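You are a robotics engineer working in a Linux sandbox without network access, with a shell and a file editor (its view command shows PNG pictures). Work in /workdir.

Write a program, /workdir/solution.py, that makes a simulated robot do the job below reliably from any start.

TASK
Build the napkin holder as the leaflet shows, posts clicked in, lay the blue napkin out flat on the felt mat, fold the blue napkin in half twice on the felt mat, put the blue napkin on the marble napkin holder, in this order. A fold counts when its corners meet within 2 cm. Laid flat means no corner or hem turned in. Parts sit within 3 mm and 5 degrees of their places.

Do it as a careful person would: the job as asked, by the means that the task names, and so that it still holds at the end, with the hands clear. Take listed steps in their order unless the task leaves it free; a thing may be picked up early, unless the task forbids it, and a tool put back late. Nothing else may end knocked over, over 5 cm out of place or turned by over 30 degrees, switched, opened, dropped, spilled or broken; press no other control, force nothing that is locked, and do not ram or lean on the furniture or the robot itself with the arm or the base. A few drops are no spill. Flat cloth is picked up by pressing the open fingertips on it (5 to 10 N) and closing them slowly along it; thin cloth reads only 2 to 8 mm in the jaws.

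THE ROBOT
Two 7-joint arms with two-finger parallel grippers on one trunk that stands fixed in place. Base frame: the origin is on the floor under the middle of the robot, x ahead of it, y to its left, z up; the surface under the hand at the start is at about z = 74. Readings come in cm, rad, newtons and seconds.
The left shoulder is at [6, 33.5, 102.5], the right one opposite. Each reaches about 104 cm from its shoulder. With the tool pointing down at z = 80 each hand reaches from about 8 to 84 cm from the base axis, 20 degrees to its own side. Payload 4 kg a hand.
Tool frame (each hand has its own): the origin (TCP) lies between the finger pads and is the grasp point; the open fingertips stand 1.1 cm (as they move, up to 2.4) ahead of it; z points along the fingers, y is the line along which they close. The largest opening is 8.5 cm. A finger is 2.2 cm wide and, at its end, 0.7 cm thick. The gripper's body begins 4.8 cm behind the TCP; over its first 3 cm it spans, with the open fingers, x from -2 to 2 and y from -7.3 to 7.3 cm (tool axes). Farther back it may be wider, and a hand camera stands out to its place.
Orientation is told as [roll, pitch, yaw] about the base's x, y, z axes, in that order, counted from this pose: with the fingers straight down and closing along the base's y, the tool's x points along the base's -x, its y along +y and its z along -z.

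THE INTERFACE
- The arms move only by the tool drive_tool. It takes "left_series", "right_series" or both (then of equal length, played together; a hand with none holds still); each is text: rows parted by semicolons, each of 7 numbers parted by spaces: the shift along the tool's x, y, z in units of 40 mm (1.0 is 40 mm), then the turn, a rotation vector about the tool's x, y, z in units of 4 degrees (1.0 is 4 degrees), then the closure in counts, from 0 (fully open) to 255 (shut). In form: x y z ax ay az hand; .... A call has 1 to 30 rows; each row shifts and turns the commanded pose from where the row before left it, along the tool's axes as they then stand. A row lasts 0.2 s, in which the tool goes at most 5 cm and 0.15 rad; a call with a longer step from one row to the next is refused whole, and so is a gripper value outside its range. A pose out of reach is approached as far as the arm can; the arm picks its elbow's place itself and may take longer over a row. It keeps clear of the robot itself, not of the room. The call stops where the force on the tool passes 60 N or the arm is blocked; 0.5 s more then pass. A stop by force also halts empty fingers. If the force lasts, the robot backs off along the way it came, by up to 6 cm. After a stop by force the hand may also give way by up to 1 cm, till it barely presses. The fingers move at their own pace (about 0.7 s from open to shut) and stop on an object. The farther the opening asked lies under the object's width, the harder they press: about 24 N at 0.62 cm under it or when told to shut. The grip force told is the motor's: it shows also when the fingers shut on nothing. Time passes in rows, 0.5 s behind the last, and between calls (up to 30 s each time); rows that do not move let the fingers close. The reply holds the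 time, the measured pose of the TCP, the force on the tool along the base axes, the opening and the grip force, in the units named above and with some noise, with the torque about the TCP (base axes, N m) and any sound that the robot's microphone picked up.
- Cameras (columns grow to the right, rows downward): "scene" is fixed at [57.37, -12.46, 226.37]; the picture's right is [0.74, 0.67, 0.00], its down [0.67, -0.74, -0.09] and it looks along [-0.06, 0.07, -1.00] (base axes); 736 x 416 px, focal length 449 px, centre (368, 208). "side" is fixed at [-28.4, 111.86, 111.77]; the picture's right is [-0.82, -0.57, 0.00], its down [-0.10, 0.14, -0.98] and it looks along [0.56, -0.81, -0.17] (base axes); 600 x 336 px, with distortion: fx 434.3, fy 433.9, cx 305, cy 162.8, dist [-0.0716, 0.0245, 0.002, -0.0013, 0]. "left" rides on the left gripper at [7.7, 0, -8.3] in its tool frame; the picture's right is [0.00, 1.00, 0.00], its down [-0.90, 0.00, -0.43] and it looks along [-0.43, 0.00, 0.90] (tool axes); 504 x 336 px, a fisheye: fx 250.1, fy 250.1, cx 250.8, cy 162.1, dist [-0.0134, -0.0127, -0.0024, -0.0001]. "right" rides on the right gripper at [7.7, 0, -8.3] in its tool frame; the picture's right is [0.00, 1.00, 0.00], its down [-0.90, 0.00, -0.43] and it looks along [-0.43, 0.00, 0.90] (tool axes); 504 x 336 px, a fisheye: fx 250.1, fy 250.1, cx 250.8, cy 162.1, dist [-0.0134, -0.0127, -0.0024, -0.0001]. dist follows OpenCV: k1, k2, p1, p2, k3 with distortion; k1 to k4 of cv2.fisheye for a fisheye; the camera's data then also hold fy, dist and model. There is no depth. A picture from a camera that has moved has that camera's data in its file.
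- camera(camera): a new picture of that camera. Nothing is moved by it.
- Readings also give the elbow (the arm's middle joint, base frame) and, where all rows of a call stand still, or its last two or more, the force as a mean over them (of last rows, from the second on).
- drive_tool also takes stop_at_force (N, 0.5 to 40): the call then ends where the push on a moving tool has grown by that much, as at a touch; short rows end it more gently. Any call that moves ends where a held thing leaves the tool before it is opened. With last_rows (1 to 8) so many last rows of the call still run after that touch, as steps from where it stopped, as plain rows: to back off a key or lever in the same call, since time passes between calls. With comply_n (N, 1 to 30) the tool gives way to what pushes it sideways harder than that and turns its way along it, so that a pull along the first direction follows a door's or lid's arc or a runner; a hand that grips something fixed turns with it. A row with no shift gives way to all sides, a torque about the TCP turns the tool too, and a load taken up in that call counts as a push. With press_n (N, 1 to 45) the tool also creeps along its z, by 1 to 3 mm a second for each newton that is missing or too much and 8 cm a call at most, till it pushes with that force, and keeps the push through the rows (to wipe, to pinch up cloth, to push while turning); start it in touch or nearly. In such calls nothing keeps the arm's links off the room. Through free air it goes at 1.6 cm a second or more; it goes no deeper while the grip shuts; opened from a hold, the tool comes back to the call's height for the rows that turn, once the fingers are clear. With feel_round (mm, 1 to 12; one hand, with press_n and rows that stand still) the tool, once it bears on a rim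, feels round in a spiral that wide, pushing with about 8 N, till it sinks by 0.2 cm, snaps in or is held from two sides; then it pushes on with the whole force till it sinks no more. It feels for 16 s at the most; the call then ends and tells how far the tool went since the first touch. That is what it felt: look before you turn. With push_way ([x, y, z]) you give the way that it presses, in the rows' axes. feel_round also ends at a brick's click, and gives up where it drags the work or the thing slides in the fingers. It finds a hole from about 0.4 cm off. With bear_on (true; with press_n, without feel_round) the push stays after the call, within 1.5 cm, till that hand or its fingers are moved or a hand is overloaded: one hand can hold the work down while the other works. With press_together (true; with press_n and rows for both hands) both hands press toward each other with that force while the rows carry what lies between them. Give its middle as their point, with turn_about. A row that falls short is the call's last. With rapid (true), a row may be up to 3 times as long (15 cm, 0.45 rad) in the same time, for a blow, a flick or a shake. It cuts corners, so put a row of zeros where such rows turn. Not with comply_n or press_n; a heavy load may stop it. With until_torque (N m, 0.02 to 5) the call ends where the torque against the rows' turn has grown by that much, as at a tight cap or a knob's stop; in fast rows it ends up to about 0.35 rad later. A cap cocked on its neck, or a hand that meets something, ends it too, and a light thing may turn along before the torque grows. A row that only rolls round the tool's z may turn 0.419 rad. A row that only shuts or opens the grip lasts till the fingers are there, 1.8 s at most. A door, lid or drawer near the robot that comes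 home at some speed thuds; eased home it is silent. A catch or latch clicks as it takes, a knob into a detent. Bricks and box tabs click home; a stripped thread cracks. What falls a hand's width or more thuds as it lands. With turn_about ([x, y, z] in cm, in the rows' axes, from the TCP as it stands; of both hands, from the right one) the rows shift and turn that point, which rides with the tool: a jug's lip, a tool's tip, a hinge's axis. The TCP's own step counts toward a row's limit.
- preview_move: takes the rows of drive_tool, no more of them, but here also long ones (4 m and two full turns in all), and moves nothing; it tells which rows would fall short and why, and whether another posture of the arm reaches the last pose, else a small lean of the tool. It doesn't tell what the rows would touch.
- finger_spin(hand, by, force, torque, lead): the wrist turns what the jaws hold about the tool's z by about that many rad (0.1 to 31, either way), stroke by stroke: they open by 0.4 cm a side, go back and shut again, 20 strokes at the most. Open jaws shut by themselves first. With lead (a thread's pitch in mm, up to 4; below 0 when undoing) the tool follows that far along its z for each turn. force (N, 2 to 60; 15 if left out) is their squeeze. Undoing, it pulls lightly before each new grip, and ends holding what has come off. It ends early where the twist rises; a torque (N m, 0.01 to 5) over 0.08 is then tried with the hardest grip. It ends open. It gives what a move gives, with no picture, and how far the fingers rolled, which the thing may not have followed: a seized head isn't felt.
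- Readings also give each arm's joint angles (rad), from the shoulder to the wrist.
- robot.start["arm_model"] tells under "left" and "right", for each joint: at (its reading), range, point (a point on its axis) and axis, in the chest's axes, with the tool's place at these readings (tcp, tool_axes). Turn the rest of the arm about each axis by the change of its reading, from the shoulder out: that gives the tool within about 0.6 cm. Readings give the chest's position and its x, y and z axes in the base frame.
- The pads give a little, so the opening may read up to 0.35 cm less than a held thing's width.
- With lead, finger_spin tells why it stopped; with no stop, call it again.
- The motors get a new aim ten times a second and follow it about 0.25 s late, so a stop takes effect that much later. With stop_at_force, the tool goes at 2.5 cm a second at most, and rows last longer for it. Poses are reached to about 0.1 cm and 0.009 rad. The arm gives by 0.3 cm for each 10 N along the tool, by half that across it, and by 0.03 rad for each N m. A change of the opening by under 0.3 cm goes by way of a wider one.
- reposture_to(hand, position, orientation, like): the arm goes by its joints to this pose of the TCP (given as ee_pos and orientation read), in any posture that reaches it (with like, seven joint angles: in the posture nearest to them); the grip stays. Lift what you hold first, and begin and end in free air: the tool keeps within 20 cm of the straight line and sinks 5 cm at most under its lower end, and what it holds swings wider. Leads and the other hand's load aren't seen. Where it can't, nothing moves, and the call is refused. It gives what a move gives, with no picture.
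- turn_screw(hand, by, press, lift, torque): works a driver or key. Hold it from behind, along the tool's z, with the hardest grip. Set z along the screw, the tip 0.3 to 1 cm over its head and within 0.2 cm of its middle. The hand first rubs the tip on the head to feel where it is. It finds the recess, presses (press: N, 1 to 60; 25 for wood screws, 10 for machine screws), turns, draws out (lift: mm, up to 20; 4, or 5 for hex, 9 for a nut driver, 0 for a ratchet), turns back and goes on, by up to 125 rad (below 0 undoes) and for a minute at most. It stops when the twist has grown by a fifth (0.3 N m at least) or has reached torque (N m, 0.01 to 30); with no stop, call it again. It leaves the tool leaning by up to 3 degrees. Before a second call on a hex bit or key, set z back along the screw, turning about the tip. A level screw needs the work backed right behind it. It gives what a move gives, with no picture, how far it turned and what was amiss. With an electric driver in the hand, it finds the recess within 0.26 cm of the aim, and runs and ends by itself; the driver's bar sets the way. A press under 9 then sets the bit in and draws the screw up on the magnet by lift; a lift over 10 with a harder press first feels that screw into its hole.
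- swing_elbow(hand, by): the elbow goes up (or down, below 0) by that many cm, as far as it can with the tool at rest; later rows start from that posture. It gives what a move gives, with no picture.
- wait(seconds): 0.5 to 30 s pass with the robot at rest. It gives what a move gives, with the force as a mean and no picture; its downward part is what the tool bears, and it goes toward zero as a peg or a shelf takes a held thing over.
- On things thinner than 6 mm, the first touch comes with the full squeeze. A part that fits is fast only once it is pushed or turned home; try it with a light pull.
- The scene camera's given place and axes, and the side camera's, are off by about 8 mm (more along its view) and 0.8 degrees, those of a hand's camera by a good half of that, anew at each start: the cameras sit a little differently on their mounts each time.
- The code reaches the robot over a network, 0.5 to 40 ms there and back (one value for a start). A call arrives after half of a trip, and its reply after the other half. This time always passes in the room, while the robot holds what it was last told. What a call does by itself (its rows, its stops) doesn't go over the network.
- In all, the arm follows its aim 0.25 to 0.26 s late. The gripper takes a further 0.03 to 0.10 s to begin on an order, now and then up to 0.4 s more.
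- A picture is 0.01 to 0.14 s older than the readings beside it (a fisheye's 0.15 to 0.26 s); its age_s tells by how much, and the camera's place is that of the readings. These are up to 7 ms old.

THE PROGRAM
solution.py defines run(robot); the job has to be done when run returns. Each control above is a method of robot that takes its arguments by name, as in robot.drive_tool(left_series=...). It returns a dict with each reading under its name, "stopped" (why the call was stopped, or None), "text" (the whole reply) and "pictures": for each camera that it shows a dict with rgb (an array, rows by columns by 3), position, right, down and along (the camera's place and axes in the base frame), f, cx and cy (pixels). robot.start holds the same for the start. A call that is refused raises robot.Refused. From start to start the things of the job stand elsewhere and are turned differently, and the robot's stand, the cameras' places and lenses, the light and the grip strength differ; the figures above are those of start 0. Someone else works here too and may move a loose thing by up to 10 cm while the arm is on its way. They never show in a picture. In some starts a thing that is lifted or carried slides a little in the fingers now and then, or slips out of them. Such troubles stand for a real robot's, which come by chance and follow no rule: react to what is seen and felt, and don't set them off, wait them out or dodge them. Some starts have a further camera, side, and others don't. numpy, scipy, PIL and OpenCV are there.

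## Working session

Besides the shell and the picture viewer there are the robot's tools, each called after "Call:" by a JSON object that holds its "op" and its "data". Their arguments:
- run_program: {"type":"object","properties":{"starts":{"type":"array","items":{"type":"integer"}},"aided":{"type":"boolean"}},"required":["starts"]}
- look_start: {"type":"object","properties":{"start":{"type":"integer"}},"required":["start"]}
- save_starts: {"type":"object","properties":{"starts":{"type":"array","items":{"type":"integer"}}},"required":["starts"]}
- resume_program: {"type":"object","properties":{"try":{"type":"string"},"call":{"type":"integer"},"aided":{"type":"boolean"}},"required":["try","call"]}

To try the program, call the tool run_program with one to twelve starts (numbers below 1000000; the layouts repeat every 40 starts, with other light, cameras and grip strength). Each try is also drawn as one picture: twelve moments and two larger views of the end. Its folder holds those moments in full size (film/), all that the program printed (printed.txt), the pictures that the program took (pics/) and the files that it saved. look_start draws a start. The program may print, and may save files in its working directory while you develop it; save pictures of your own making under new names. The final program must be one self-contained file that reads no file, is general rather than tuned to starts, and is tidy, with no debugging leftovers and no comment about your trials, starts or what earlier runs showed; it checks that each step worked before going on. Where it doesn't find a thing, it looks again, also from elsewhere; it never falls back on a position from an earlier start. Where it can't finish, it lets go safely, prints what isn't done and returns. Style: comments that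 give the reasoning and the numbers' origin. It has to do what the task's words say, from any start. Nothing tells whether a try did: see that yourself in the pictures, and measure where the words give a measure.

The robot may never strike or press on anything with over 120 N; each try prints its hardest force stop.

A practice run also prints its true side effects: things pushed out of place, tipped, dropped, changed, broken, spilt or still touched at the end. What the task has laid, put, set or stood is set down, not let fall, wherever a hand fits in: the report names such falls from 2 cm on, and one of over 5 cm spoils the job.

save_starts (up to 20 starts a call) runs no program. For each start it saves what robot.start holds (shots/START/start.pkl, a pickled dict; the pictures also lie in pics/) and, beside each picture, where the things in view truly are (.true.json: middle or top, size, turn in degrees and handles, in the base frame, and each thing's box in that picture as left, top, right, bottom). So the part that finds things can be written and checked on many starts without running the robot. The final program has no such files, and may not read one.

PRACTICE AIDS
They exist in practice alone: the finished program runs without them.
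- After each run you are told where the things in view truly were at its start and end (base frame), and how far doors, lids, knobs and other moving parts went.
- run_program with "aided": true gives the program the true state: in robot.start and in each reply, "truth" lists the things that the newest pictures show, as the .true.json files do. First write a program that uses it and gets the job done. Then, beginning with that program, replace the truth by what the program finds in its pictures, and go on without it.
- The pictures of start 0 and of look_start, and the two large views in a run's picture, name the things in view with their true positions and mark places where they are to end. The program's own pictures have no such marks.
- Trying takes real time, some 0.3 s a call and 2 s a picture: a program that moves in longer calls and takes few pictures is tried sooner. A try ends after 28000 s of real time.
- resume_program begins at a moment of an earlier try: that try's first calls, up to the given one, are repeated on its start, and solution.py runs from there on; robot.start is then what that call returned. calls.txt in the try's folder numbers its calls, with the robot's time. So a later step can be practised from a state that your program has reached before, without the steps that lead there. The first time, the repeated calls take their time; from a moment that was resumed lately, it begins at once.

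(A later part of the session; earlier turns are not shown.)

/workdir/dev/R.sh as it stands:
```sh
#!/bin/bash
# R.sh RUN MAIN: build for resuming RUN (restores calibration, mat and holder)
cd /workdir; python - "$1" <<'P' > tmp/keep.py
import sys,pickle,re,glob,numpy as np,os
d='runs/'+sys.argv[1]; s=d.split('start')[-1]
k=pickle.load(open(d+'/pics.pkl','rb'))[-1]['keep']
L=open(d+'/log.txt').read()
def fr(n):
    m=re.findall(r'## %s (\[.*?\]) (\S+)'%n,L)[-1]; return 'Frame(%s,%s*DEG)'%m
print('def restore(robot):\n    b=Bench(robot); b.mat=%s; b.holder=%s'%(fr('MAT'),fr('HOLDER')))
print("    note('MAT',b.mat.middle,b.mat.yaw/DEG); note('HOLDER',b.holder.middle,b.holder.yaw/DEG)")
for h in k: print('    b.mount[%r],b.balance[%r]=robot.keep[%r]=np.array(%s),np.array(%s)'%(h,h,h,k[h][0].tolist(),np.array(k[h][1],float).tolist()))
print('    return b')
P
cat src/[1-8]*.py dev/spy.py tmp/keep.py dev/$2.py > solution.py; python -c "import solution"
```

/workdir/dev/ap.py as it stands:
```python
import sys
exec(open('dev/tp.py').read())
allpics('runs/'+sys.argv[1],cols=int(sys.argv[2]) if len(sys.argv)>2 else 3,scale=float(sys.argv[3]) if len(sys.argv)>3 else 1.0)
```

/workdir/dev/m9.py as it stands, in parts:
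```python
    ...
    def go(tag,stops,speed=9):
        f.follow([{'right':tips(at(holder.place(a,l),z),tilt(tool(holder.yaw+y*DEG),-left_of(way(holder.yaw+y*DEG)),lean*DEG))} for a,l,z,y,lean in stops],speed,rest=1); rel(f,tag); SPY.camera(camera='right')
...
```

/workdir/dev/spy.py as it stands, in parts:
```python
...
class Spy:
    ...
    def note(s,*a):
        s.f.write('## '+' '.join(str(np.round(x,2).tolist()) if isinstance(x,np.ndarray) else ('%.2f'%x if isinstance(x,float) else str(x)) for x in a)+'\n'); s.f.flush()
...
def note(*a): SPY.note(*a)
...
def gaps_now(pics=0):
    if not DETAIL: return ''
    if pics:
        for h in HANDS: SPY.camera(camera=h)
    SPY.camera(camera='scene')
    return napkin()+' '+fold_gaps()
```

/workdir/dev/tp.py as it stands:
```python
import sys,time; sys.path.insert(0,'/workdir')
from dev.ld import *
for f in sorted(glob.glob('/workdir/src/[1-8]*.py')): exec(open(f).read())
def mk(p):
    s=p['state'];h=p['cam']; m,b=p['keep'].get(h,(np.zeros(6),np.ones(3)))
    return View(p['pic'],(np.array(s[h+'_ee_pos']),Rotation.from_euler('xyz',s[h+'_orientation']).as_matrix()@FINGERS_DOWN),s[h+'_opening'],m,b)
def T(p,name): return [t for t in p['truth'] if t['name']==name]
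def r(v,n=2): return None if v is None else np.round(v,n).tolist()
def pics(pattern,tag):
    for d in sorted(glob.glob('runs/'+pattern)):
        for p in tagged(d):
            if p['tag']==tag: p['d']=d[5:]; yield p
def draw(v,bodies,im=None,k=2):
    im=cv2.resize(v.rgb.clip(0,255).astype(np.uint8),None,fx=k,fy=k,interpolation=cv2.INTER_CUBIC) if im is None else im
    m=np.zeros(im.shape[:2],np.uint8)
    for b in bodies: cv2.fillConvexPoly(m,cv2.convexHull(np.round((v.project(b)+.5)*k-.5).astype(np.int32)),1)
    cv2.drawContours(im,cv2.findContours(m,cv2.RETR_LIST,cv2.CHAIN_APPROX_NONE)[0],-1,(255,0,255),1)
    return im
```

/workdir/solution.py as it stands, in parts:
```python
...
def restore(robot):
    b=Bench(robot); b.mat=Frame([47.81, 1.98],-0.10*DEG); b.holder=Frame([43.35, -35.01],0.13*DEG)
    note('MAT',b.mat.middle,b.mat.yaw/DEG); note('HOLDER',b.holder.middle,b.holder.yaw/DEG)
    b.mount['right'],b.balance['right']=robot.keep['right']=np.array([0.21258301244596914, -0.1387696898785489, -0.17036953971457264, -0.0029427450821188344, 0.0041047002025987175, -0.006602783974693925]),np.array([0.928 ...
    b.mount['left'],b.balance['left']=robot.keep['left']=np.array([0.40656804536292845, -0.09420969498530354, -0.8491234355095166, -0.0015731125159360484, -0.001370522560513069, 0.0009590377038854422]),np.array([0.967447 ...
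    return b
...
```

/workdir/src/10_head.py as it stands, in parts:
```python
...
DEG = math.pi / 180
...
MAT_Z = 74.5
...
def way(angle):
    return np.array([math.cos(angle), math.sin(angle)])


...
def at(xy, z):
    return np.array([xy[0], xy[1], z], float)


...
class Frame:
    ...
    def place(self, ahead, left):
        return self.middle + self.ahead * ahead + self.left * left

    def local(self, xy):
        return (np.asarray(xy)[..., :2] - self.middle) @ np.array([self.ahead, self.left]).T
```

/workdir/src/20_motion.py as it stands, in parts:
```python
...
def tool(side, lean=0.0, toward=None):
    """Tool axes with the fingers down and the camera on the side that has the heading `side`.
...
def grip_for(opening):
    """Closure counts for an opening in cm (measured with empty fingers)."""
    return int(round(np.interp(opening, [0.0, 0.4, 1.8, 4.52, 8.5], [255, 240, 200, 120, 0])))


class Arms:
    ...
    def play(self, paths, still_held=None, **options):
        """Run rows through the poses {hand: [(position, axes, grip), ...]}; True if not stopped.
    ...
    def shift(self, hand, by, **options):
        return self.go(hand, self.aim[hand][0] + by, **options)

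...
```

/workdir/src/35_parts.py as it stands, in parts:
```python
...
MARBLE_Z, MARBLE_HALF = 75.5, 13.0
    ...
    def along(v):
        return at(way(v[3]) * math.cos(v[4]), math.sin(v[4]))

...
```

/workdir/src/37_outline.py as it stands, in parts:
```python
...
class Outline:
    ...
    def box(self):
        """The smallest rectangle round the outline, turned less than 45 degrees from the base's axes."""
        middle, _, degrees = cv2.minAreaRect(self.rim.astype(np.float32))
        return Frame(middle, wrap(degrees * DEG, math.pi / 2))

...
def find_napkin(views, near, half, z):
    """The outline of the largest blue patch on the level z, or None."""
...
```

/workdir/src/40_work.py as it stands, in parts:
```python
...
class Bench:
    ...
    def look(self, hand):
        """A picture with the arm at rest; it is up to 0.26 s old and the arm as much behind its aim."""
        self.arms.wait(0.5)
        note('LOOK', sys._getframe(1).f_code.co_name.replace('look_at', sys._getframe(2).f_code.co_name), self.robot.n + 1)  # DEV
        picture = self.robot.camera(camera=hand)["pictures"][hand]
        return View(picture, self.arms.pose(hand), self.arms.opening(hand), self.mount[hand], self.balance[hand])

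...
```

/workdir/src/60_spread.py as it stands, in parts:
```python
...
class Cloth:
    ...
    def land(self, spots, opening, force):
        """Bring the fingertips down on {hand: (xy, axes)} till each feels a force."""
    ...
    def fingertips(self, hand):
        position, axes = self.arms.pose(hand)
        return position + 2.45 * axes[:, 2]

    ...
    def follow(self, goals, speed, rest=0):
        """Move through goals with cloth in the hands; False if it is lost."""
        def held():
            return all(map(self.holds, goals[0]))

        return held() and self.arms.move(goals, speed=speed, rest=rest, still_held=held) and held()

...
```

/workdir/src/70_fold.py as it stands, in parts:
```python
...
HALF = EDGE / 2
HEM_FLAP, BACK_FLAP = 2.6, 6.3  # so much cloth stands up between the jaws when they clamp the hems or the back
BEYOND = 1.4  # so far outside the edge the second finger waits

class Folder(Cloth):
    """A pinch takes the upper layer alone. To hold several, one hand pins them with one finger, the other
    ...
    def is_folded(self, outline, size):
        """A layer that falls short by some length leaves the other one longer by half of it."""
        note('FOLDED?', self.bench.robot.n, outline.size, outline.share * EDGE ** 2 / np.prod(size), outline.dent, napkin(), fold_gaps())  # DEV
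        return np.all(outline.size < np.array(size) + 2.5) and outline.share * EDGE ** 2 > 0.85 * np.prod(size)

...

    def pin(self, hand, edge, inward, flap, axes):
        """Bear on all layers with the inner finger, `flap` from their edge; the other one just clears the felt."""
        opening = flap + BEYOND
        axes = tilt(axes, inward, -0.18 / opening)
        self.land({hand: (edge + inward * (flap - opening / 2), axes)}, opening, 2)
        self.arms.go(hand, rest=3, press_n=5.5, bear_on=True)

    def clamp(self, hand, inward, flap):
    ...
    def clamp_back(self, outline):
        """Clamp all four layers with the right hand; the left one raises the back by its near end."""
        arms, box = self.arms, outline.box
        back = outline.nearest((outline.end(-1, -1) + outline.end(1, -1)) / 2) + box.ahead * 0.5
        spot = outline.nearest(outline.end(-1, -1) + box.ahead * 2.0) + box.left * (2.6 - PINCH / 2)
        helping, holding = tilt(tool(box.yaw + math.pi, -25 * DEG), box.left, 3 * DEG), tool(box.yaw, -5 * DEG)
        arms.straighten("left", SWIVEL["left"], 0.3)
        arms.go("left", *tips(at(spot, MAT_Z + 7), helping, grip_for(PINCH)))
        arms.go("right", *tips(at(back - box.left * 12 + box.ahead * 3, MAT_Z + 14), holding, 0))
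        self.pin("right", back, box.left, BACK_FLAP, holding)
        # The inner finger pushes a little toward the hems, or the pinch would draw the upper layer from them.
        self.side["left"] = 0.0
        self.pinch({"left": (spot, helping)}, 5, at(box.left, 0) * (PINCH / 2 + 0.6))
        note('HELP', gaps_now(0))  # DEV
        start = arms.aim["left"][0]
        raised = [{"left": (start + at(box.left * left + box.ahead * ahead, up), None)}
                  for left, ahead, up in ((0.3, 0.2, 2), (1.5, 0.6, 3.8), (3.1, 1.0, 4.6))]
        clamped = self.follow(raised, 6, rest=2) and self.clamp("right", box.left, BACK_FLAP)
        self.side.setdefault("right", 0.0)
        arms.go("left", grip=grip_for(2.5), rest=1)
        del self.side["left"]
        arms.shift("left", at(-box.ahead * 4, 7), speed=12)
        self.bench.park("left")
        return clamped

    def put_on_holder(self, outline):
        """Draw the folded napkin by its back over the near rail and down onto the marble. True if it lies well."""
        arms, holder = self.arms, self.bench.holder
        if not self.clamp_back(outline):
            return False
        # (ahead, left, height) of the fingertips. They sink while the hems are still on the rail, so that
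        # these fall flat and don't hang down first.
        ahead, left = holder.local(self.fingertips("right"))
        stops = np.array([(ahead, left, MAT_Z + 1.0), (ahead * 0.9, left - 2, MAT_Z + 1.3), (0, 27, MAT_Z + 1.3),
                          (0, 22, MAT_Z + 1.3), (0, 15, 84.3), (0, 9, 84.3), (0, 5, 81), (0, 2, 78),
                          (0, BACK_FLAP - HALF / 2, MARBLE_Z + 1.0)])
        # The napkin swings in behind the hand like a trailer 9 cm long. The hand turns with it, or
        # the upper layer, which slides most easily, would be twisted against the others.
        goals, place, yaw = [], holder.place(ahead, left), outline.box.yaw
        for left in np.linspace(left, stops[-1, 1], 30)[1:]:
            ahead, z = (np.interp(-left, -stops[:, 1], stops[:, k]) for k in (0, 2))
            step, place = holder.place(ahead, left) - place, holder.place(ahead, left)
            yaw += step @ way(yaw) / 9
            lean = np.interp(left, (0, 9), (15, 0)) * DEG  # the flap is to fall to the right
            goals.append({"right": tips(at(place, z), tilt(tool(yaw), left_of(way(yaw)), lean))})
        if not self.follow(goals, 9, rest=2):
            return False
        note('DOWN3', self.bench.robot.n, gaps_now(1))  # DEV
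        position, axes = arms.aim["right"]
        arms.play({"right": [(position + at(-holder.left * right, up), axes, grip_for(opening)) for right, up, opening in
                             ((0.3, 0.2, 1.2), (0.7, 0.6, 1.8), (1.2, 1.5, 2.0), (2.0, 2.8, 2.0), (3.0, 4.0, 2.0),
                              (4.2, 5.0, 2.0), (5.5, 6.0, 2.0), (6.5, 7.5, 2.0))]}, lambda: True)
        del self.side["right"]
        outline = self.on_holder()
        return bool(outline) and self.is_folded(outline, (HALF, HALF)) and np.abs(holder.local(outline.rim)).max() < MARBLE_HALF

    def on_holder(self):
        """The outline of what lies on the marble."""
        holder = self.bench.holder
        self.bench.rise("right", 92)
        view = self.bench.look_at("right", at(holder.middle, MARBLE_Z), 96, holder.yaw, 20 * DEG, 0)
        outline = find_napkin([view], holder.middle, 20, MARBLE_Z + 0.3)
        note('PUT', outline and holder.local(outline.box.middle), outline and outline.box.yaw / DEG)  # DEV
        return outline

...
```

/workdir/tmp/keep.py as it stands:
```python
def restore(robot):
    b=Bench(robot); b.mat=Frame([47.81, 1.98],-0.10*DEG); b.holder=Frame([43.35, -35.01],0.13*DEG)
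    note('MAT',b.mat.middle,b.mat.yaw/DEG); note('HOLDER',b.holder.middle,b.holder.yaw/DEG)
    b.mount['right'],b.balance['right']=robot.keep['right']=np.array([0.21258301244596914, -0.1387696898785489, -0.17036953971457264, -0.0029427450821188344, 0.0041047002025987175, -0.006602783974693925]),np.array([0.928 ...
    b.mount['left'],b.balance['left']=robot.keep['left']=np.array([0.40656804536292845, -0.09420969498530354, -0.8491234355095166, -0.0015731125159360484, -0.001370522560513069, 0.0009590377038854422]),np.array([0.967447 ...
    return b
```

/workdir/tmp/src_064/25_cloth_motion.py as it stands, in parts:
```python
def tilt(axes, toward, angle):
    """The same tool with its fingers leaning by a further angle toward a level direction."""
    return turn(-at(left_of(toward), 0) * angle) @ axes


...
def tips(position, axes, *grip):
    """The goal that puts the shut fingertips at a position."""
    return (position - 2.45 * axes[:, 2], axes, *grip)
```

View /workdir/tmp/a.png

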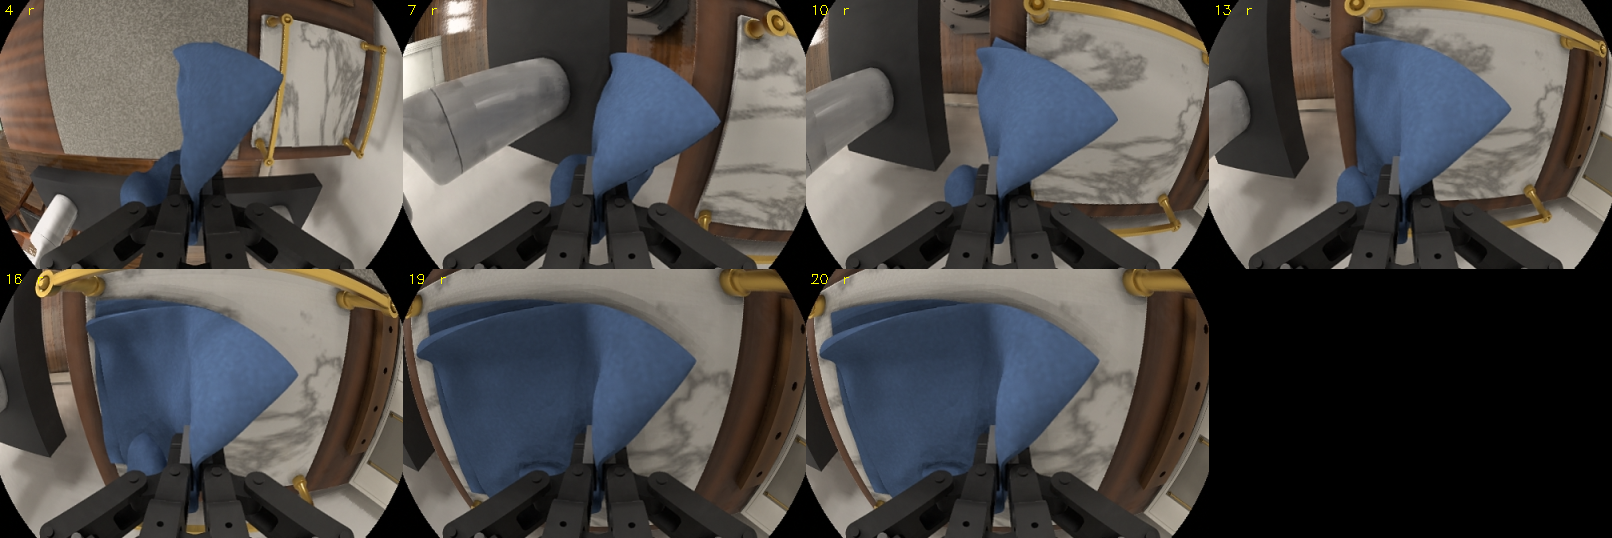

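```bash
cd /workdir; python - <<'E'
def sub(f,a,b,n=1):
    s=open(f).read(); assert s.count(a)>=1,(f,a); open(f,'w').write(s.replace(a,b,n))
f='src/70_fold.py'
sub(f,'''    def pin(self, hand, edge, inward, flap, axes):
        """Bear on all layers with the inner finger, `flap` from their edge; the other one just clears the felt."""
        opening = flap + BEYOND
        axes = tilt(axes, inward, -0.18 / opening)
        self.land({hand: (edge + inward * (flap - opening / 2), axes)}, opening, 2)
        self.arms.go(hand, rest=3, press_n=5.5, bear_on=True)
''','''    def pin(self, hand, edge, inward, flap, axes, feed=0.0):
        """Bear on all layers with the inner finger, `flap` from their edge; the other one just clears the felt.

        The finger first slides inward by `feed`, and takes the upper layer along.
        """
        opening = flap + BEYOND
        axes = tilt(axes, inward, -0.18 / opening)
        self.land({hand: (edge + inward * (flap - opening / 2 - feed), axes)}, opening, 2)
        if feed:
            self.arms.shift(hand, at(inward * feed, 0), speed=2, press_n=2)
        self.arms.go(hand, rest=3, press_n=5.5, bear_on=True)
        note('PINNED', gaps_now(0))  # DEV
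''')
sub(f,'self.pin("right", back, box.left, BACK_FLAP, holding)','self.pin("right", back, box.left, BACK_FLAP, holding, FEED)')
sub(f,'BEYOND = 1.4','FEED = 1.5\nBEYOND = 1.4')
s=open(f).read()
a=s.index('    def put_on_holder'); b=s.index('    def on_holder')
s=s[:a]+'''    def put_on_holder(self, outline):
        """Carry the folded napkin by its back to the holder and draw it down on the marble. True if it lies well.

        Cloth catches on the rails, so it comes in between the near posts. It first hangs beyond the
        table, whose edge then turns all its hems back alike.
        """
        arms, holder = self.arms, self.bench.holder
        if not self.clamp_back(outline):
            return False
        start, yaw, line = self.fingertips("right"), outline.box.yaw, 0.7  # the open side spreads wider
        lifted = [(start + at(outline.box.left * left, up), tool(yaw)) for left, up in ((1, 3.5), (2, 8.5))]
        lifted += [(at(self.mat.place(-3, 3), MAT_Z + 15), tool(yaw)), (at(holder.place(0, 24), 100), tool(holder.yaw))]
        axes = tool(holder.yaw + math.pi / 2)

        def over(ahead, z, lean=0.0, left=line):
            return at(holder.place(ahead, left), z), tilt(axes, -holder.ahead, lean * DEG)

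        for way_points, speed in ((lifted, 10), ([over(-22, 100, 25), over(-22, 86.5, 25)], 15),
                                  ([over(-13, 86.5, 10), over(-8, 86), over(-2, 82), over(3.8, MARBLE_Z + 1)], 7)):
            if not self.follow([{"right": tips(*pose)} for pose in way_points], speed, rest=2):
                return False
            note('STAGE', gaps_now(0))  # DEV
        note('DOWN3', self.bench.robot.n, gaps_now(1))  # DEV
        # The hand wipes forward as it rises, so that the flap falls that way.
        position = arms.aim["right"][0]
        arms.play({"right": [(position + at(holder.ahead * ahead, up), tilt(axes, -holder.ahead, lean * DEG), grip_for(opening))
                             for ahead, up, lean, opening in ((0.5, 0.2, 7, 1.2), (1.2, 0.5, 14, 1.8), (1.8, 1.4, 15, 2), (2.6, 2.7, 15, 2),
                                                              (3.6, 4, 15, 2), (4.8, 5, 15, 2), (6, 6, 15, 2), (7, 7.5, 15, 2))]},
                  lambda: True)
        del self.side["right"]
        outline = self.on_holder()
        return bool(outline) and self.is_folded(outline, (HALF, HALF)) and np.abs(holder.local(outline.rim)).max() < MARBLE_HALF

'''+s[b:]
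open(f,'w').write(s)
E
cat > dev/m11.py <<'E'

DETAIL=1
def main(robot):
    b=restore(robot); f=Folder(b)
    o=find_napkin([b.look('left')],b.mat.middle,30,MAT_Z+0.2); note('START',gaps_now())
    note('END',f.put_on_holder(o))
E
dev/R.sh 067_start3 m11
```

```text
(no output)
```

Call:
{"op": "resume_program", "data": {"try": "067_start3", "call": 393, "aided": true}}

```text
start 3: the program ran to its end; ended at 652 s after 42 calls; force stops 0; side effects: none; picture: runs/073_start3/film.png
truly, at the start (base frame, cm): brass rail middle [42.4, 4.8, 75.0], turned 21.0 degrees; brass rail middle [46.8, -6.3, 75.0], turned 9.0 degrees; brass post middle [65.0, -24.4, 78.3], turned 93.0 degrees; brass post middle [65.2, -29.9, 78.3], turned 93.0 degrees; brass post middle [65.4, -35.4, 78.3], turned 93.0 degrees; brass post middle [65.7, -40.9, 78.3], turned 93.0 degrees; blue napkin middle [44.2, 38.3, 76.4], its own corners [[38.2, 38.1, 74.5], [45.7, 27.9, 74.2], [41.2, 33.4, 80.0], [39.7, 52.3, 74.1]], 17% lying open; felt mat top [47.8, 2.0, 74.5], turned -90.0 degrees; marble napkin holder top [43.5, -35.0, 75.5], turned -90.0 degrees; napkin holder middle [43.5, -35.0, 75.4], turned -90.0 degrees; post block middle [65.3, -32.6, 74.8], turned 3.0 degrees; napkin holder leaflet middle [79.1, -31.0, 87.3], turned -90.0 degrees
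truly, at the end (base frame, cm): brass rail middle [43.4, -23.3, 82.3], turned 0.0 degrees; brass rail middle [43.6, -46.7, 82.3], turned 0.0 degrees; brass post middle [31.8, -23.3, 79.5], turned 28.0 degrees; brass post middle [55.2, -23.3, 79.5], turned 93.0 degrees; brass post middle [55.2, -46.7, 79.5], turned 93.0 degrees; blue napkin middle [42.3, -35.0, 75.9], its own corners [[33.1, -43.6, 75.7], [34.2, -43.8, 75.7], [34.0, -43.7, 77.1], [33.3, -43.2, 76.1]], 26% lying open; felt mat top [47.8, 2.0, 74.5], turned -90.0 degrees; marble napkin holder top [43.5, -35.0, 75.5], turned -90.0 degrees; napkin holder middle [43.5, -35.0, 75.4], turned -90.0 degrees; post block middle [65.1, -32.7, 74.8], turned 3.0 degrees; napkin holder leaflet middle [79.1, -31.0, 87.3], turned -90.0 degrees; brass band middle [46.0, 74.0, 74.6], turned -90.0 degrees
```

```bash
cd /workdir; for r in 073; do grep -E '##|leant|reach|press_n' runs/${r}_start3/log.txt | grep -v LOOK| cut -c1-210|tail -n +3; done; python dev/ap.py 073_start3 4 0.8
```

```text
## START T[[43.4, 21.5, 74.6], [43.3, 21.0, 74.6], [43.4, 20.7, 76.2], [43.7, 21.3, 75.5]] 0.26 gaps[0.5, 1.0, 1.0, 1.0, 1.6, 1.8]
10 605.0 (17) drive {'press_n': 2} | R [53.22, 5.53, 76.26] [1.0, -4.9, 179.9] F[0.6, -0.7, 3.0] o7.76/1 e-8,123 q0.2,-0.3,1.1,-0.5 
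11 606.3 (20) drive {'press_n': 5.5, 'bear_on': True} | R [53.15, 5.65, 76.13] [0.8, -4.7, 179.9] F[1.9, -0.5, 3.9] o7.82/1 e-8,123 q0.2,-0.2,1.1,-0.5 
## PINNED T[[43.4, 21.5, 74.6], [43.3, 21.0, 74.6], [43.5, 21.3, 75.9], [43.7, 21.5, 75.2]] 0.25 gaps[0.5, 0.7, 0.8, 0.9, 1.3, 1.3]
16 612.4 (39) drive {'press_n': 5} | L [44.63, 5.74, 77.36] [3.0, -25.2, -1.5] F[-1.5, -2.1, 5.2] o0.73/5 e17,134 q-0.3,1.5,0.6,1.0 
## PINCHED {'l': 0.65}
## HELP T[[43.4, 21.5, 74.6], [43.3, 21.0, 74.6], [43.6, 21.5, 75.8], [43.8, 21.5, 75.2]] 0.24 gaps[0.5, 0.6, 0.7, 0.9, 1.2, 1.3]
## SHUT 0.60 0.35 T[[43.3, 22.0, 74.6], [43.3, 21.4, 74.6], [43.5, 22.1, 75.7], [43.7, 22.0, 75.2]] 0.2 gaps[0.5, 0.6, 0.7, 0.9, 1.1, 1.3]
## STAGE T[[34.1, -11.2, 85.7], [35.1, -12.6, 86.2], [34.3, -9.0, 86.7], [34.6, -9.6, 86.3]] 0.06 gaps[0.8, 1.8, 1.8, 2.4, 3.0, 3.7]
## STAGE T[[23.1, -38.7, 70.9], [24.4, -39.4, 71.5], [22.6, -40.4, 72.5], [22.0, -40.3, 71.9]] 0.08 gaps[0.9, 1.6, 2.2, 2.3, 2.4, 2.6]
## STAGE T[[33.1, -43.6, 75.7], [34.2, -43.8, 75.7], [33.9, -43.7, 77.0], [33.3, -43.2, 76.0]] 0.21 gaps[0.5, 1.1, 1.1, 1.3, 1.3, 1.5]
## DOWN3 34 T[[33.1, -43.6, 75.7], [34.2, -43.8, 75.7], [33.9, -43.7, 77.0], [33.3, -43.2, 76.0]] 0.21 gaps[0.5, 1.1, 1.1, 1.3, 1.3, 1.5]
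## PUT [-0.9, 0.25] -0.00
## FOLDED? 42 [18.99, 18.3] 1.02 0.45 T[[33.1, -43.6, 75.7], [34.2, -43.8, 75.7], [34.0, -43.7, 77.1], [33.3, -43.2, 76.1]] 0.26 gaps[0.6, 1.1, 1.2, 1.3, 1.4, 1.7]
## END True
```

View /workdir/tmp/a.png

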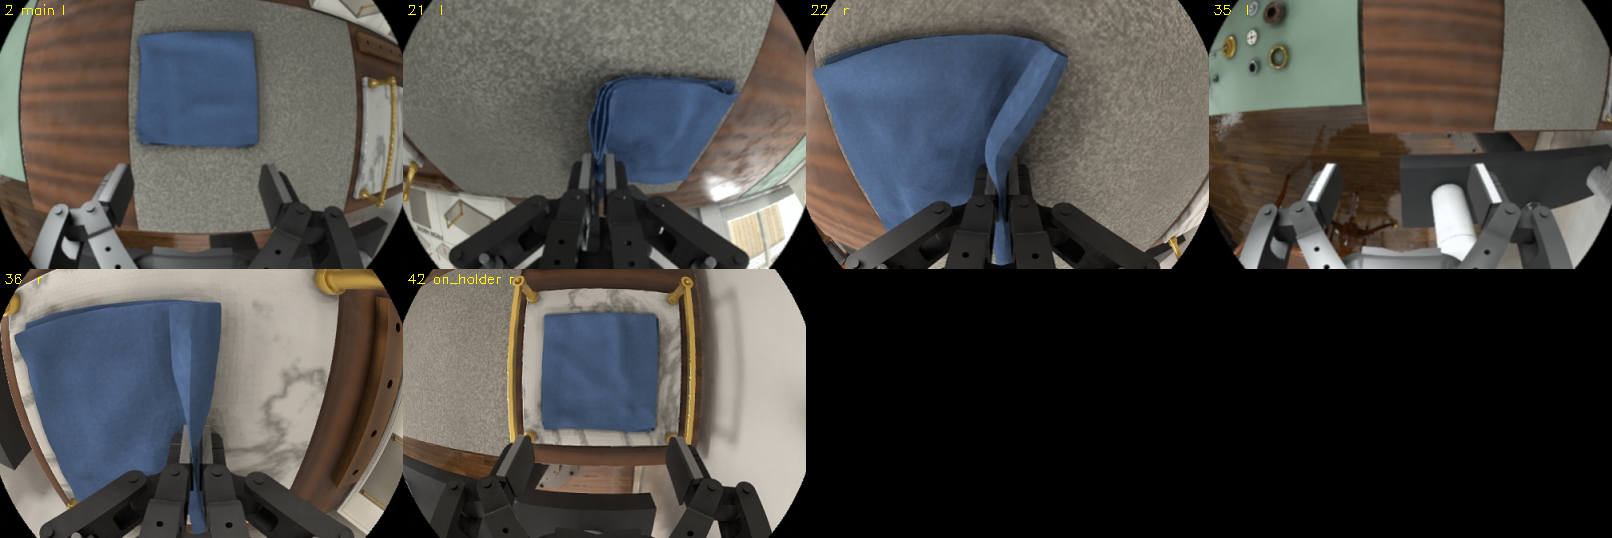

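```bash
cd /workdir && ls src dev && wc -l src/* && cat src/10_head* src/20_motion*
```

```text
dev:
B.sh
R.sh
X.sh
_x.py
ap.py
b.sh
base0.py
c0.py
c1.py
c10.py
c11.py
c12.py
c13.py
c14.py
c15.py
c16.py
c17.py
c18.py
c19.py
c2.py
c20.py
c21.py
c22.py
c23.py
c24.py
c25.py
c26.py
c3.py
c4.py
c5.py
c6.py
c7.py
c8.py
c9.py
e1.py
e2.py
ld.py
lg.sh
m1.py
m10.py
m11.py
m2.py
m3.py
m4.py
m5.py
m6.py
m7.py
m8.py
m9.py
mock.py
mont.py
n.sh
ov.py
spy.py
t2.py
t3.py
t_cal.py
t_head.py
t_parts.py
tp.py
v.sh
vz.sh

src:
10_head.py
20_motion.py
25_cloth_motion.py
30_vision.py
35_parts.py
37_outline.py
40_work.py
50_holder.py
60_spread.py
70_fold.py
80_run.py
    79 src/10_head.py
   236 src/20_motion.py
    21 src/25_cloth_motion.py
   188 src/30_vision.py
   268 src/35_parts.py
    86 src/37_outline.py
   120 src/40_work.py
   364 src/50_holder.py
   450 src/60_spread.py
   210 src/70_fold.py
    65 src/80_run.py
  2087 total
"""Build the napkin holder, lay the napkin flat, fold it twice and put it on the holder.

Lengths are in cm and angles in rad, in the robot's base frame, unless a name says otherwise.
"""
import itertools
import math
import re
from collections import namedtuple
from functools import cached_property

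import cv2
import numpy as np
from scipy import ndimage
from scipy.optimize import least_squares, minimize
from scipy.spatial.transform import Rotation

HANDS = ("left", "right")
UP = np.array([0.0, 0.0, 1.0])
DEG = math.pi / 180

TABLE_Z = 74.0
MAT_Z = 74.5


class Failed(Exception):
    """A step cannot be finished."""


def unit(v):
    v = np.asarray(v, float)
    return v / max(np.linalg.norm(v), 1e-9)


def norm(v):
    return float(np.linalg.norm(v))


def wrap(angle, period=2 * math.pi):
    return (angle + period / 2) % period - period / 2


def heading(v):
    return math.atan2(v[1], v[0])


def way(angle):
    return np.array([math.cos(angle), math.sin(angle)])


def left_of(v):
    return np.array([-v[1], v[0]])


def at(xy, z):
    return np.array([xy[0], xy[1], z], float)


def turn(vector):
    return Rotation.from_rotvec(vector).as_matrix()


def turn_between(a, b):
    """The rotation vector, in base axes, that takes orientation a to b."""
    return Rotation.from_matrix(b @ a.T).as_rotvec()


class Frame:
    """A place and a heading on the table."""

    def __init__(self, middle, yaw=0.0):
        self.middle, self.yaw = np.array(middle[:2], float), yaw
        self.ahead, self.left = way(yaw), left_of(way(yaw))

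    def place(self, ahead, left):
        return self.middle + self.ahead * ahead + self.left * left

    def local(self, xy):
        return (np.asarray(xy)[..., :2] - self.middle) @ np.array([self.ahead, self.left]).T


# ---------------------------------------------------------------------------------------------
# Motion
# ---------------------------------------------------------------------------------------------

FINGERS_DOWN = np.diag([-1.0, 1.0, -1.0])
SHOULDER = {"left": np.array([6.0, 33.5, 102.5]), "right": np.array([6.0, -33.5, 102.5])}
UPPER_ARM, FOREARM, HAND_LENGTH = 42.1, 31.5, 31.0  # from the joint points of arm_model
ROW_SHIFT, ROW_TURN = 4.8, 0.145  # a little under what a row may do
GIVE = np.array([0.015, 0.015, 0.03])  # cm for each N along the tool's axes


def tool(side, lean=0.0, toward=None):
    """Tool axes with the fingers down and the camera on the side that has the heading `side`.

    The fingers then lean by `lean` toward the heading `toward`. By default that is the camera's
    side, which keeps the closing line level.
    """
    axes = turn(UP * (side - math.pi)) @ FINGERS_DOWN
    return turn(-at(left_of(way(side if toward is None else toward)), 0) * lean) @ axes


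def elbow_and_wrist(hand, position, axes):
    """Where they are for a pose of the tool, with the elbow up."""
    wrist = position - HAND_LENGTH * axes[:, 2]
    along, span = unit(wrist - SHOULDER[hand]), min(norm(wrist - SHOULDER[hand]), UPPER_ARM + FOREARM - 0.1)
    foot = (UPPER_ARM ** 2 - FOREARM ** 2 + span ** 2) / (2 * span)
    height = math.sqrt(max(UPPER_ARM ** 2 - foot ** 2, 0))
    return SHOULDER[hand] + along * foot + unit(UP - along * along[2]) * height, wrist


def arm_shape(hand, position, axes):
    """Shoulder-to-wrist distance, wrist bend and wrist twist.

    The twist is 0 with the camera opposite the elbow; the last joint ends at +-175 degrees of it.
    """
    elbow, wrist = elbow_and_wrist(hand, position, axes)
    forearm = axes.T @ unit(wrist - elbow)
    return norm(wrist - SHOULDER[hand]), math.acos(np.clip(forearm[2], -1, 1)), math.atan2(forearm[1], forearm[0])


def crowding(poses):
    """By how much the middle lines of the forearms and hands come nearer than 20 cm; at 14 they balk."""
    lines = []
    for hand, (position, axes) in poses.items():
        elbow, wrist = elbow_and_wrist(hand, position, axes)
        lines.append(np.r_[np.linspace(elbow, wrist, 8), np.linspace(wrist, position, 8)])
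    return max(0.0, 20 - np.linalg.norm(lines[0][:, None] - lines[1], axis=2).min())


def strain(hand, position, axes):
    """How far a pose lies outside the range in which the arm moves freely; 0 inside it."""
    stretch, bend, twist = arm_shape(hand, position, axes)
    return (max(0, stretch - 70.0) + max(0, 29.0 - stretch)
            + max(0, bend - 106 * DEG) * 20 + max(0, 20 * DEG - bend) * 20
            + max(0, abs(twist) - 155 * DEG) * 20)


def outward(hand, position):
    return heading(np.asarray(position[:2]) - SHOULDER[hand][:2])


def grip_for(opening):
    """Closure counts for an opening in cm (measured with empty fingers)."""
    return int(round(np.interp(opening, [0.0, 0.4, 1.8, 4.52, 8.5], [255, 240, 200, 120, 0])))


class Arms:
    """Drives the hands to poses given in the base frame."""

    def __init__(self, robot):
        self.robot = robot
        self.state = robot.start
        self.aim = {hand: self.pose(hand) for hand in HANDS}
        self.grip = {hand: grip_for(self.opening(hand)) if self.opening(hand) > 1.6 else 255 for hand in HANDS}

    def pose(self, hand):
        axes = Rotation.from_euler("xyz", self.state[hand + "_orientation"]).as_matrix() @ FINGERS_DOWN
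        return np.array(self.state[hand + "_ee_pos"], float), axes

    def position(self, hand):
        return self.pose(hand)[0]

    def opening(self, hand):
        return self.state[hand + "_opening"]

    def force(self, hand):
        return np.array(self.state[hand + "_ft_force"], float)

    def play(self, paths, still_held=None, **options):
        """Run rows through the poses {hand: [(position, axes, grip), ...]}; True if not stopped.

        Cloth that settles in the jaws can pass for a lost load. The rows go on if `still_held` says so.
        """
        series = {}
        for hand, path in paths.items():
            position, axes = self.aim[hand]
            series[hand] = []
            for new_position, new_axes, grip in path:
                shift = axes.T @ (new_position - position) / 4.0
                spin = axes.T @ turn_between(axes, new_axes) / (4 * DEG)
                series[hand].append(" ".join("%.4f" % v for v in (*shift, *spin)) + " %d" % grip)
                position, axes = new_position, new_axes
        count = len(next(iter(series.values())))
        for first in range(0, count, 30):
            last = min(first + 30, count)
            self.state = self.robot.drive_tool(
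                **{hand + "_series": ";".join(rows[first:last]) for hand, rows in series.items()}, **options)
            for hand, path in paths.items():
                self.aim[hand], self.grip[hand] = path[last - 1][:2], path[last - 1][2]
            # The robot keeps its commanded pose from call to call, but moves it at a stop, while it
            # presses and where a row falls short. The measured pose and the arm's give then tell it.
            moved = self.state["stopped"] or "press_n" in options or "out of reach" in self.state["text"]
            for hand in paths:
                position, axes = self.pose(hand)
                force = axes.T @ self.force(hand)
                if norm(force) > 3:
                    position = position - axes @ (force * GIVE)
                off = norm(position - self.aim[hand][0]) > 0.3 or norm(turn_between(axes, self.aim[hand][1])) > 0.02
                if moved or (off and norm(force) < 4):
                    self.aim[hand] = (position, axes)
            if self.state["stopped"]:
                lost = re.search(r"in row (\d+).*left the tool", self.state["text"])
                if not (lost and still_held and still_held()):
                    return False
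                row = first + int(lost.group(1)) - 1
                return self.play({hand: path[row:] for hand, path in paths.items()}, still_held if row else None, **options)
        return True

    def line(self, hand, start, goal):
        """A pose as a function of 0..1 on a straight way, and its length, swing and roll.

        The hand rolls the way round that keeps the last joint off its ends.
        """
        (p, a), (q, b) = start, goal
        cross = np.cross(a[:, 2], b[:, 2])
        swing = unit(cross) * math.atan2(norm(cross), a[:, 2] @ b[:, 2])
        rest = (turn(swing) @ a).T @ b
        roll = math.atan2(rest[1, 0], rest[0, 0])

        def pose(s, roll):
            return p + (q - p) * s, turn(swing * s) @ a @ turn(UP * roll * s)

        def wound(roll):
            twist = np.unwrap([arm_shape(hand, *pose(s, roll))[2] for s in np.linspace(0, 1, 17)])
            if start is self.aim[hand]:
                joint = self.state[hand + "_joint angles"][6] * (1 if hand == "right" else -1)
                twist += 2 * math.pi * round((joint - twist[0]) / (2 * math.pi))
            return max(abs(twist[-1]), 175 * DEG) + 0.01 * abs(roll)

        if abs(roll) > 0.1:
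            roll = min(roll, roll - math.copysign(2 * math.pi, roll), key=wound)
        return (lambda s: pose(s, roll)), norm(q - p), norm(swing), abs(roll)

    def move(self, goals, speed=20.0, rest=0, **options):
        """Move straight to {hand: (position, axes[, grip])}; a list of such goals is a way through them.

        None keeps a value. The speed is in cm/s; `rest` rows that stand still are added.
        """
        goals = goals if isinstance(goals, list) else [goals]
        paths = {hand: [] for hand in goals[0]}
        poses = {hand: self.aim[hand] for hand in paths}
        grips = {hand: self.grip[hand] for hand in paths}
        for goal in goals:
            lines, count = {}, 1
            for hand, (position, axes, *grip) in goal.items():
                end = (poses[hand][0] if position is None else np.array(position, float),
                       poses[hand][1] if axes is None else axes)
                lines[hand], length, swing, roll = self.line(hand, poses[hand], end)
                rows = max(length / min(speed * 0.2, ROW_SHIFT), math.hypot(swing, roll) / ROW_TURN)
                count = max(count, math.ceil(rows - 1e-6))
                poses[hand], grips[hand] = end, grip[0] if grip else grips[hand]
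            for hand, pose in lines.items():
                paths[hand] += [(*pose(k / count), grips[hand]) for k in range(1, count + 1)]
        return self.play({hand: path + path[-1:] * rest for hand, path in paths.items()}, **options)

    def go(self, hand, position=None, axes=None, grip=None, **options):
        return self.move({hand: (position, axes) if grip is None else (position, axes, grip)}, **options)

    def shift(self, hand, by, **options):
        return self.go(hand, self.aim[hand][0] + by, **options)

    def settle(self, hand, position, axes, speed=10.0):
        """Go to a pose and take out most of the 1 mm and half degree that the joints' play leaves."""
        if not self.go(hand, position, axes, speed=speed):
            return False
        for _ in range(3):
            now, now_axes = self.pose(hand)
            error, twist = position - now, turn_between(now_axes, axes)
            if norm(error[:2]) < 0.07 and abs(error[2]) < 0.15 and norm(twist) < 0.005:
                break
            aim, aim_axes = self.aim[hand]
            self.go(hand, aim + 0.6 * error, turn(0.6 * twist) @ aim_axes)
        return True

    def tool_pose(self, hand, angles):
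        """Forward kinematics from the arm model in the start readings."""
        model = self.robot.start["arm_model"][hand]
        position, axes = np.array(model["tcp"], float), np.array(model["tool_axes"], float).T
        for k in reversed(range(7)):
            swing, point = turn(unit(model["axis"][k]) * (angles[k] - model["at"][k])), np.array(model["point"][k])
            position, axes = point + swing @ (position - point), swing @ axes
        return position + self.state["chest position"], axes

    def straighten(self, hand, swivel, within=0.15):
        """Set the arm's third joint, which swings the elbow, while the tool stays where it is.

        Rows leave that joint nearly as it is, so the posture then holds for the moves that follow.
        A wrist that has bent through straight to its other side is turned back as well.
        """
        angles = np.array(self.state[hand + "_joint angles"], float)
        if angles[5] < 0:
            angles[4:] = angles[4] + math.pi, -angles[5], angles[6] + math.pi
        elif abs(angles[2] - swivel) < within:
            return
        position, axes = self.pose(hand)

        def miss(q, third):
            p, a = self.tool_pose(hand, q)
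            return np.r_[p - position, 30 * turn_between(a, axes), 30 * (q[2] - third)]

        for third in np.linspace(angles[2], swivel, 5)[1:]:
            angles = least_squares(miss, angles, args=(third,)).x
        try:
            self.state = self.robot.reposture_to(
                hand=hand, position=self.state[hand + "_ee_pos"], orientation=self.state[hand + "_orientation"],
                like=[float(wrap(q)) for q in angles])
        except self.robot.Refused:
            self.state = self.robot.swing_elbow(hand=hand, by=20)
        self.aim[hand] = self.pose(hand)

    def heard(self, sound):
        return any(line.startswith("heard") and sound in line for line in self.state["text"].split("\n"))

    def wait(self, seconds):
        self.state = self.robot.wait(seconds=seconds)
```

```bash
cd /workdir && cat src/25_cloth* src/80_run*
```

```text
def tilt(axes, toward, angle):
    """The same tool with its fingers leaning by a further angle toward a level direction."""
    return turn(-at(left_of(toward), 0) * angle) @ axes


def easy(hand, position, side):
    """Tool axes for `side`, leaning from or toward the shoulder as little as the arm's range allows."""
    options = [tool(side, lean * DEG, outward(hand, position)) for lean in sorted(range(-30, 91, 5), key=abs)]
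    return min(options, key=lambda axes: strain(hand, *tips(position, axes)))


def level(hand, position, side):
    """The same with the closing line kept level, as both fingertips must bear on flat cloth."""
    options = [tool(side, lean * DEG) for lean in sorted(range(-35, 36, 5), key=abs)]
    return min(options, key=lambda axes: strain(hand, *tips(position, axes)))


def tips(position, axes, *grip):
    """The goal that puts the shut fingertips at a position."""
    return (position - 2.45 * axes[:, 2], axes, *grip)


# ---------------------------------------------------------------------------------------------
# The job
# ---------------------------------------------------------------------------------------------

STEPS = ("build the holder", "lay the napkin flat", "fold it once", "fold it twice", "put it on the holder")


class Job:
    def __init__(self, robot):
        self.bench, self.done = Bench(robot), 0  # how many of the steps stand done
        self.builder = self.cloth = None

    def work(self):
        bench = self.bench
        bench.get_ready()
        bench.survey()
        self.builder = Builder(bench)
        self.builder.build()
        note('BUILT', bench.robot.n, bench.arms.state['clock'])  # DEV
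        bench.find_base()
        bench.park("right")
        bench.true_camera("left")
        for _ in range(5):
            self.done = 1
            if self.handle_napkin():
                return
            self.cloth.let_go()
            if self.done == 4:
                self.cloth.fetch_back()
        raise Failed("the napkin did not keep its folds")

    def handle_napkin(self):
        """One go at the napkin. Each step looks at what it did; after a miss, all starts from laying it flat."""
        self.cloth = Spreader(self.bench)
        outline = self.cloth.spread()
        note('FLAT', self.bench.robot.n, self.bench.arms.state['clock'])  # DEV
        self.done, self.cloth = 2, Folder(self.bench)
        for step in (self.cloth.first_fold, self.cloth.second_fold, self.cloth.put_on_holder):
            outline = step(outline)
            if not outline:
                return False
            self.done += 1
        return True

    def stand_back(self):
        """Put down whatever is still held, and take the hands away."""
        if self.cloth:
            self.cloth.let_go()
        elif self.builder and self.builder.holds(0.5):
            self.bench.rise("right", 92)
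            self.builder.lay_aside()
        for hand in HANDS:
            self.bench.park(hand)


def run(robot):
    job = Job(robot)
    for part in (job.work, job.stand_back):
        try:
            part()
        except (Failed, robot.Refused) as trouble:
            print("Stopped:", trouble)
    print("Not done: " + ", ".join(STEPS[job.done:]) if job.done < len(STEPS) else "All steps are done.")
```

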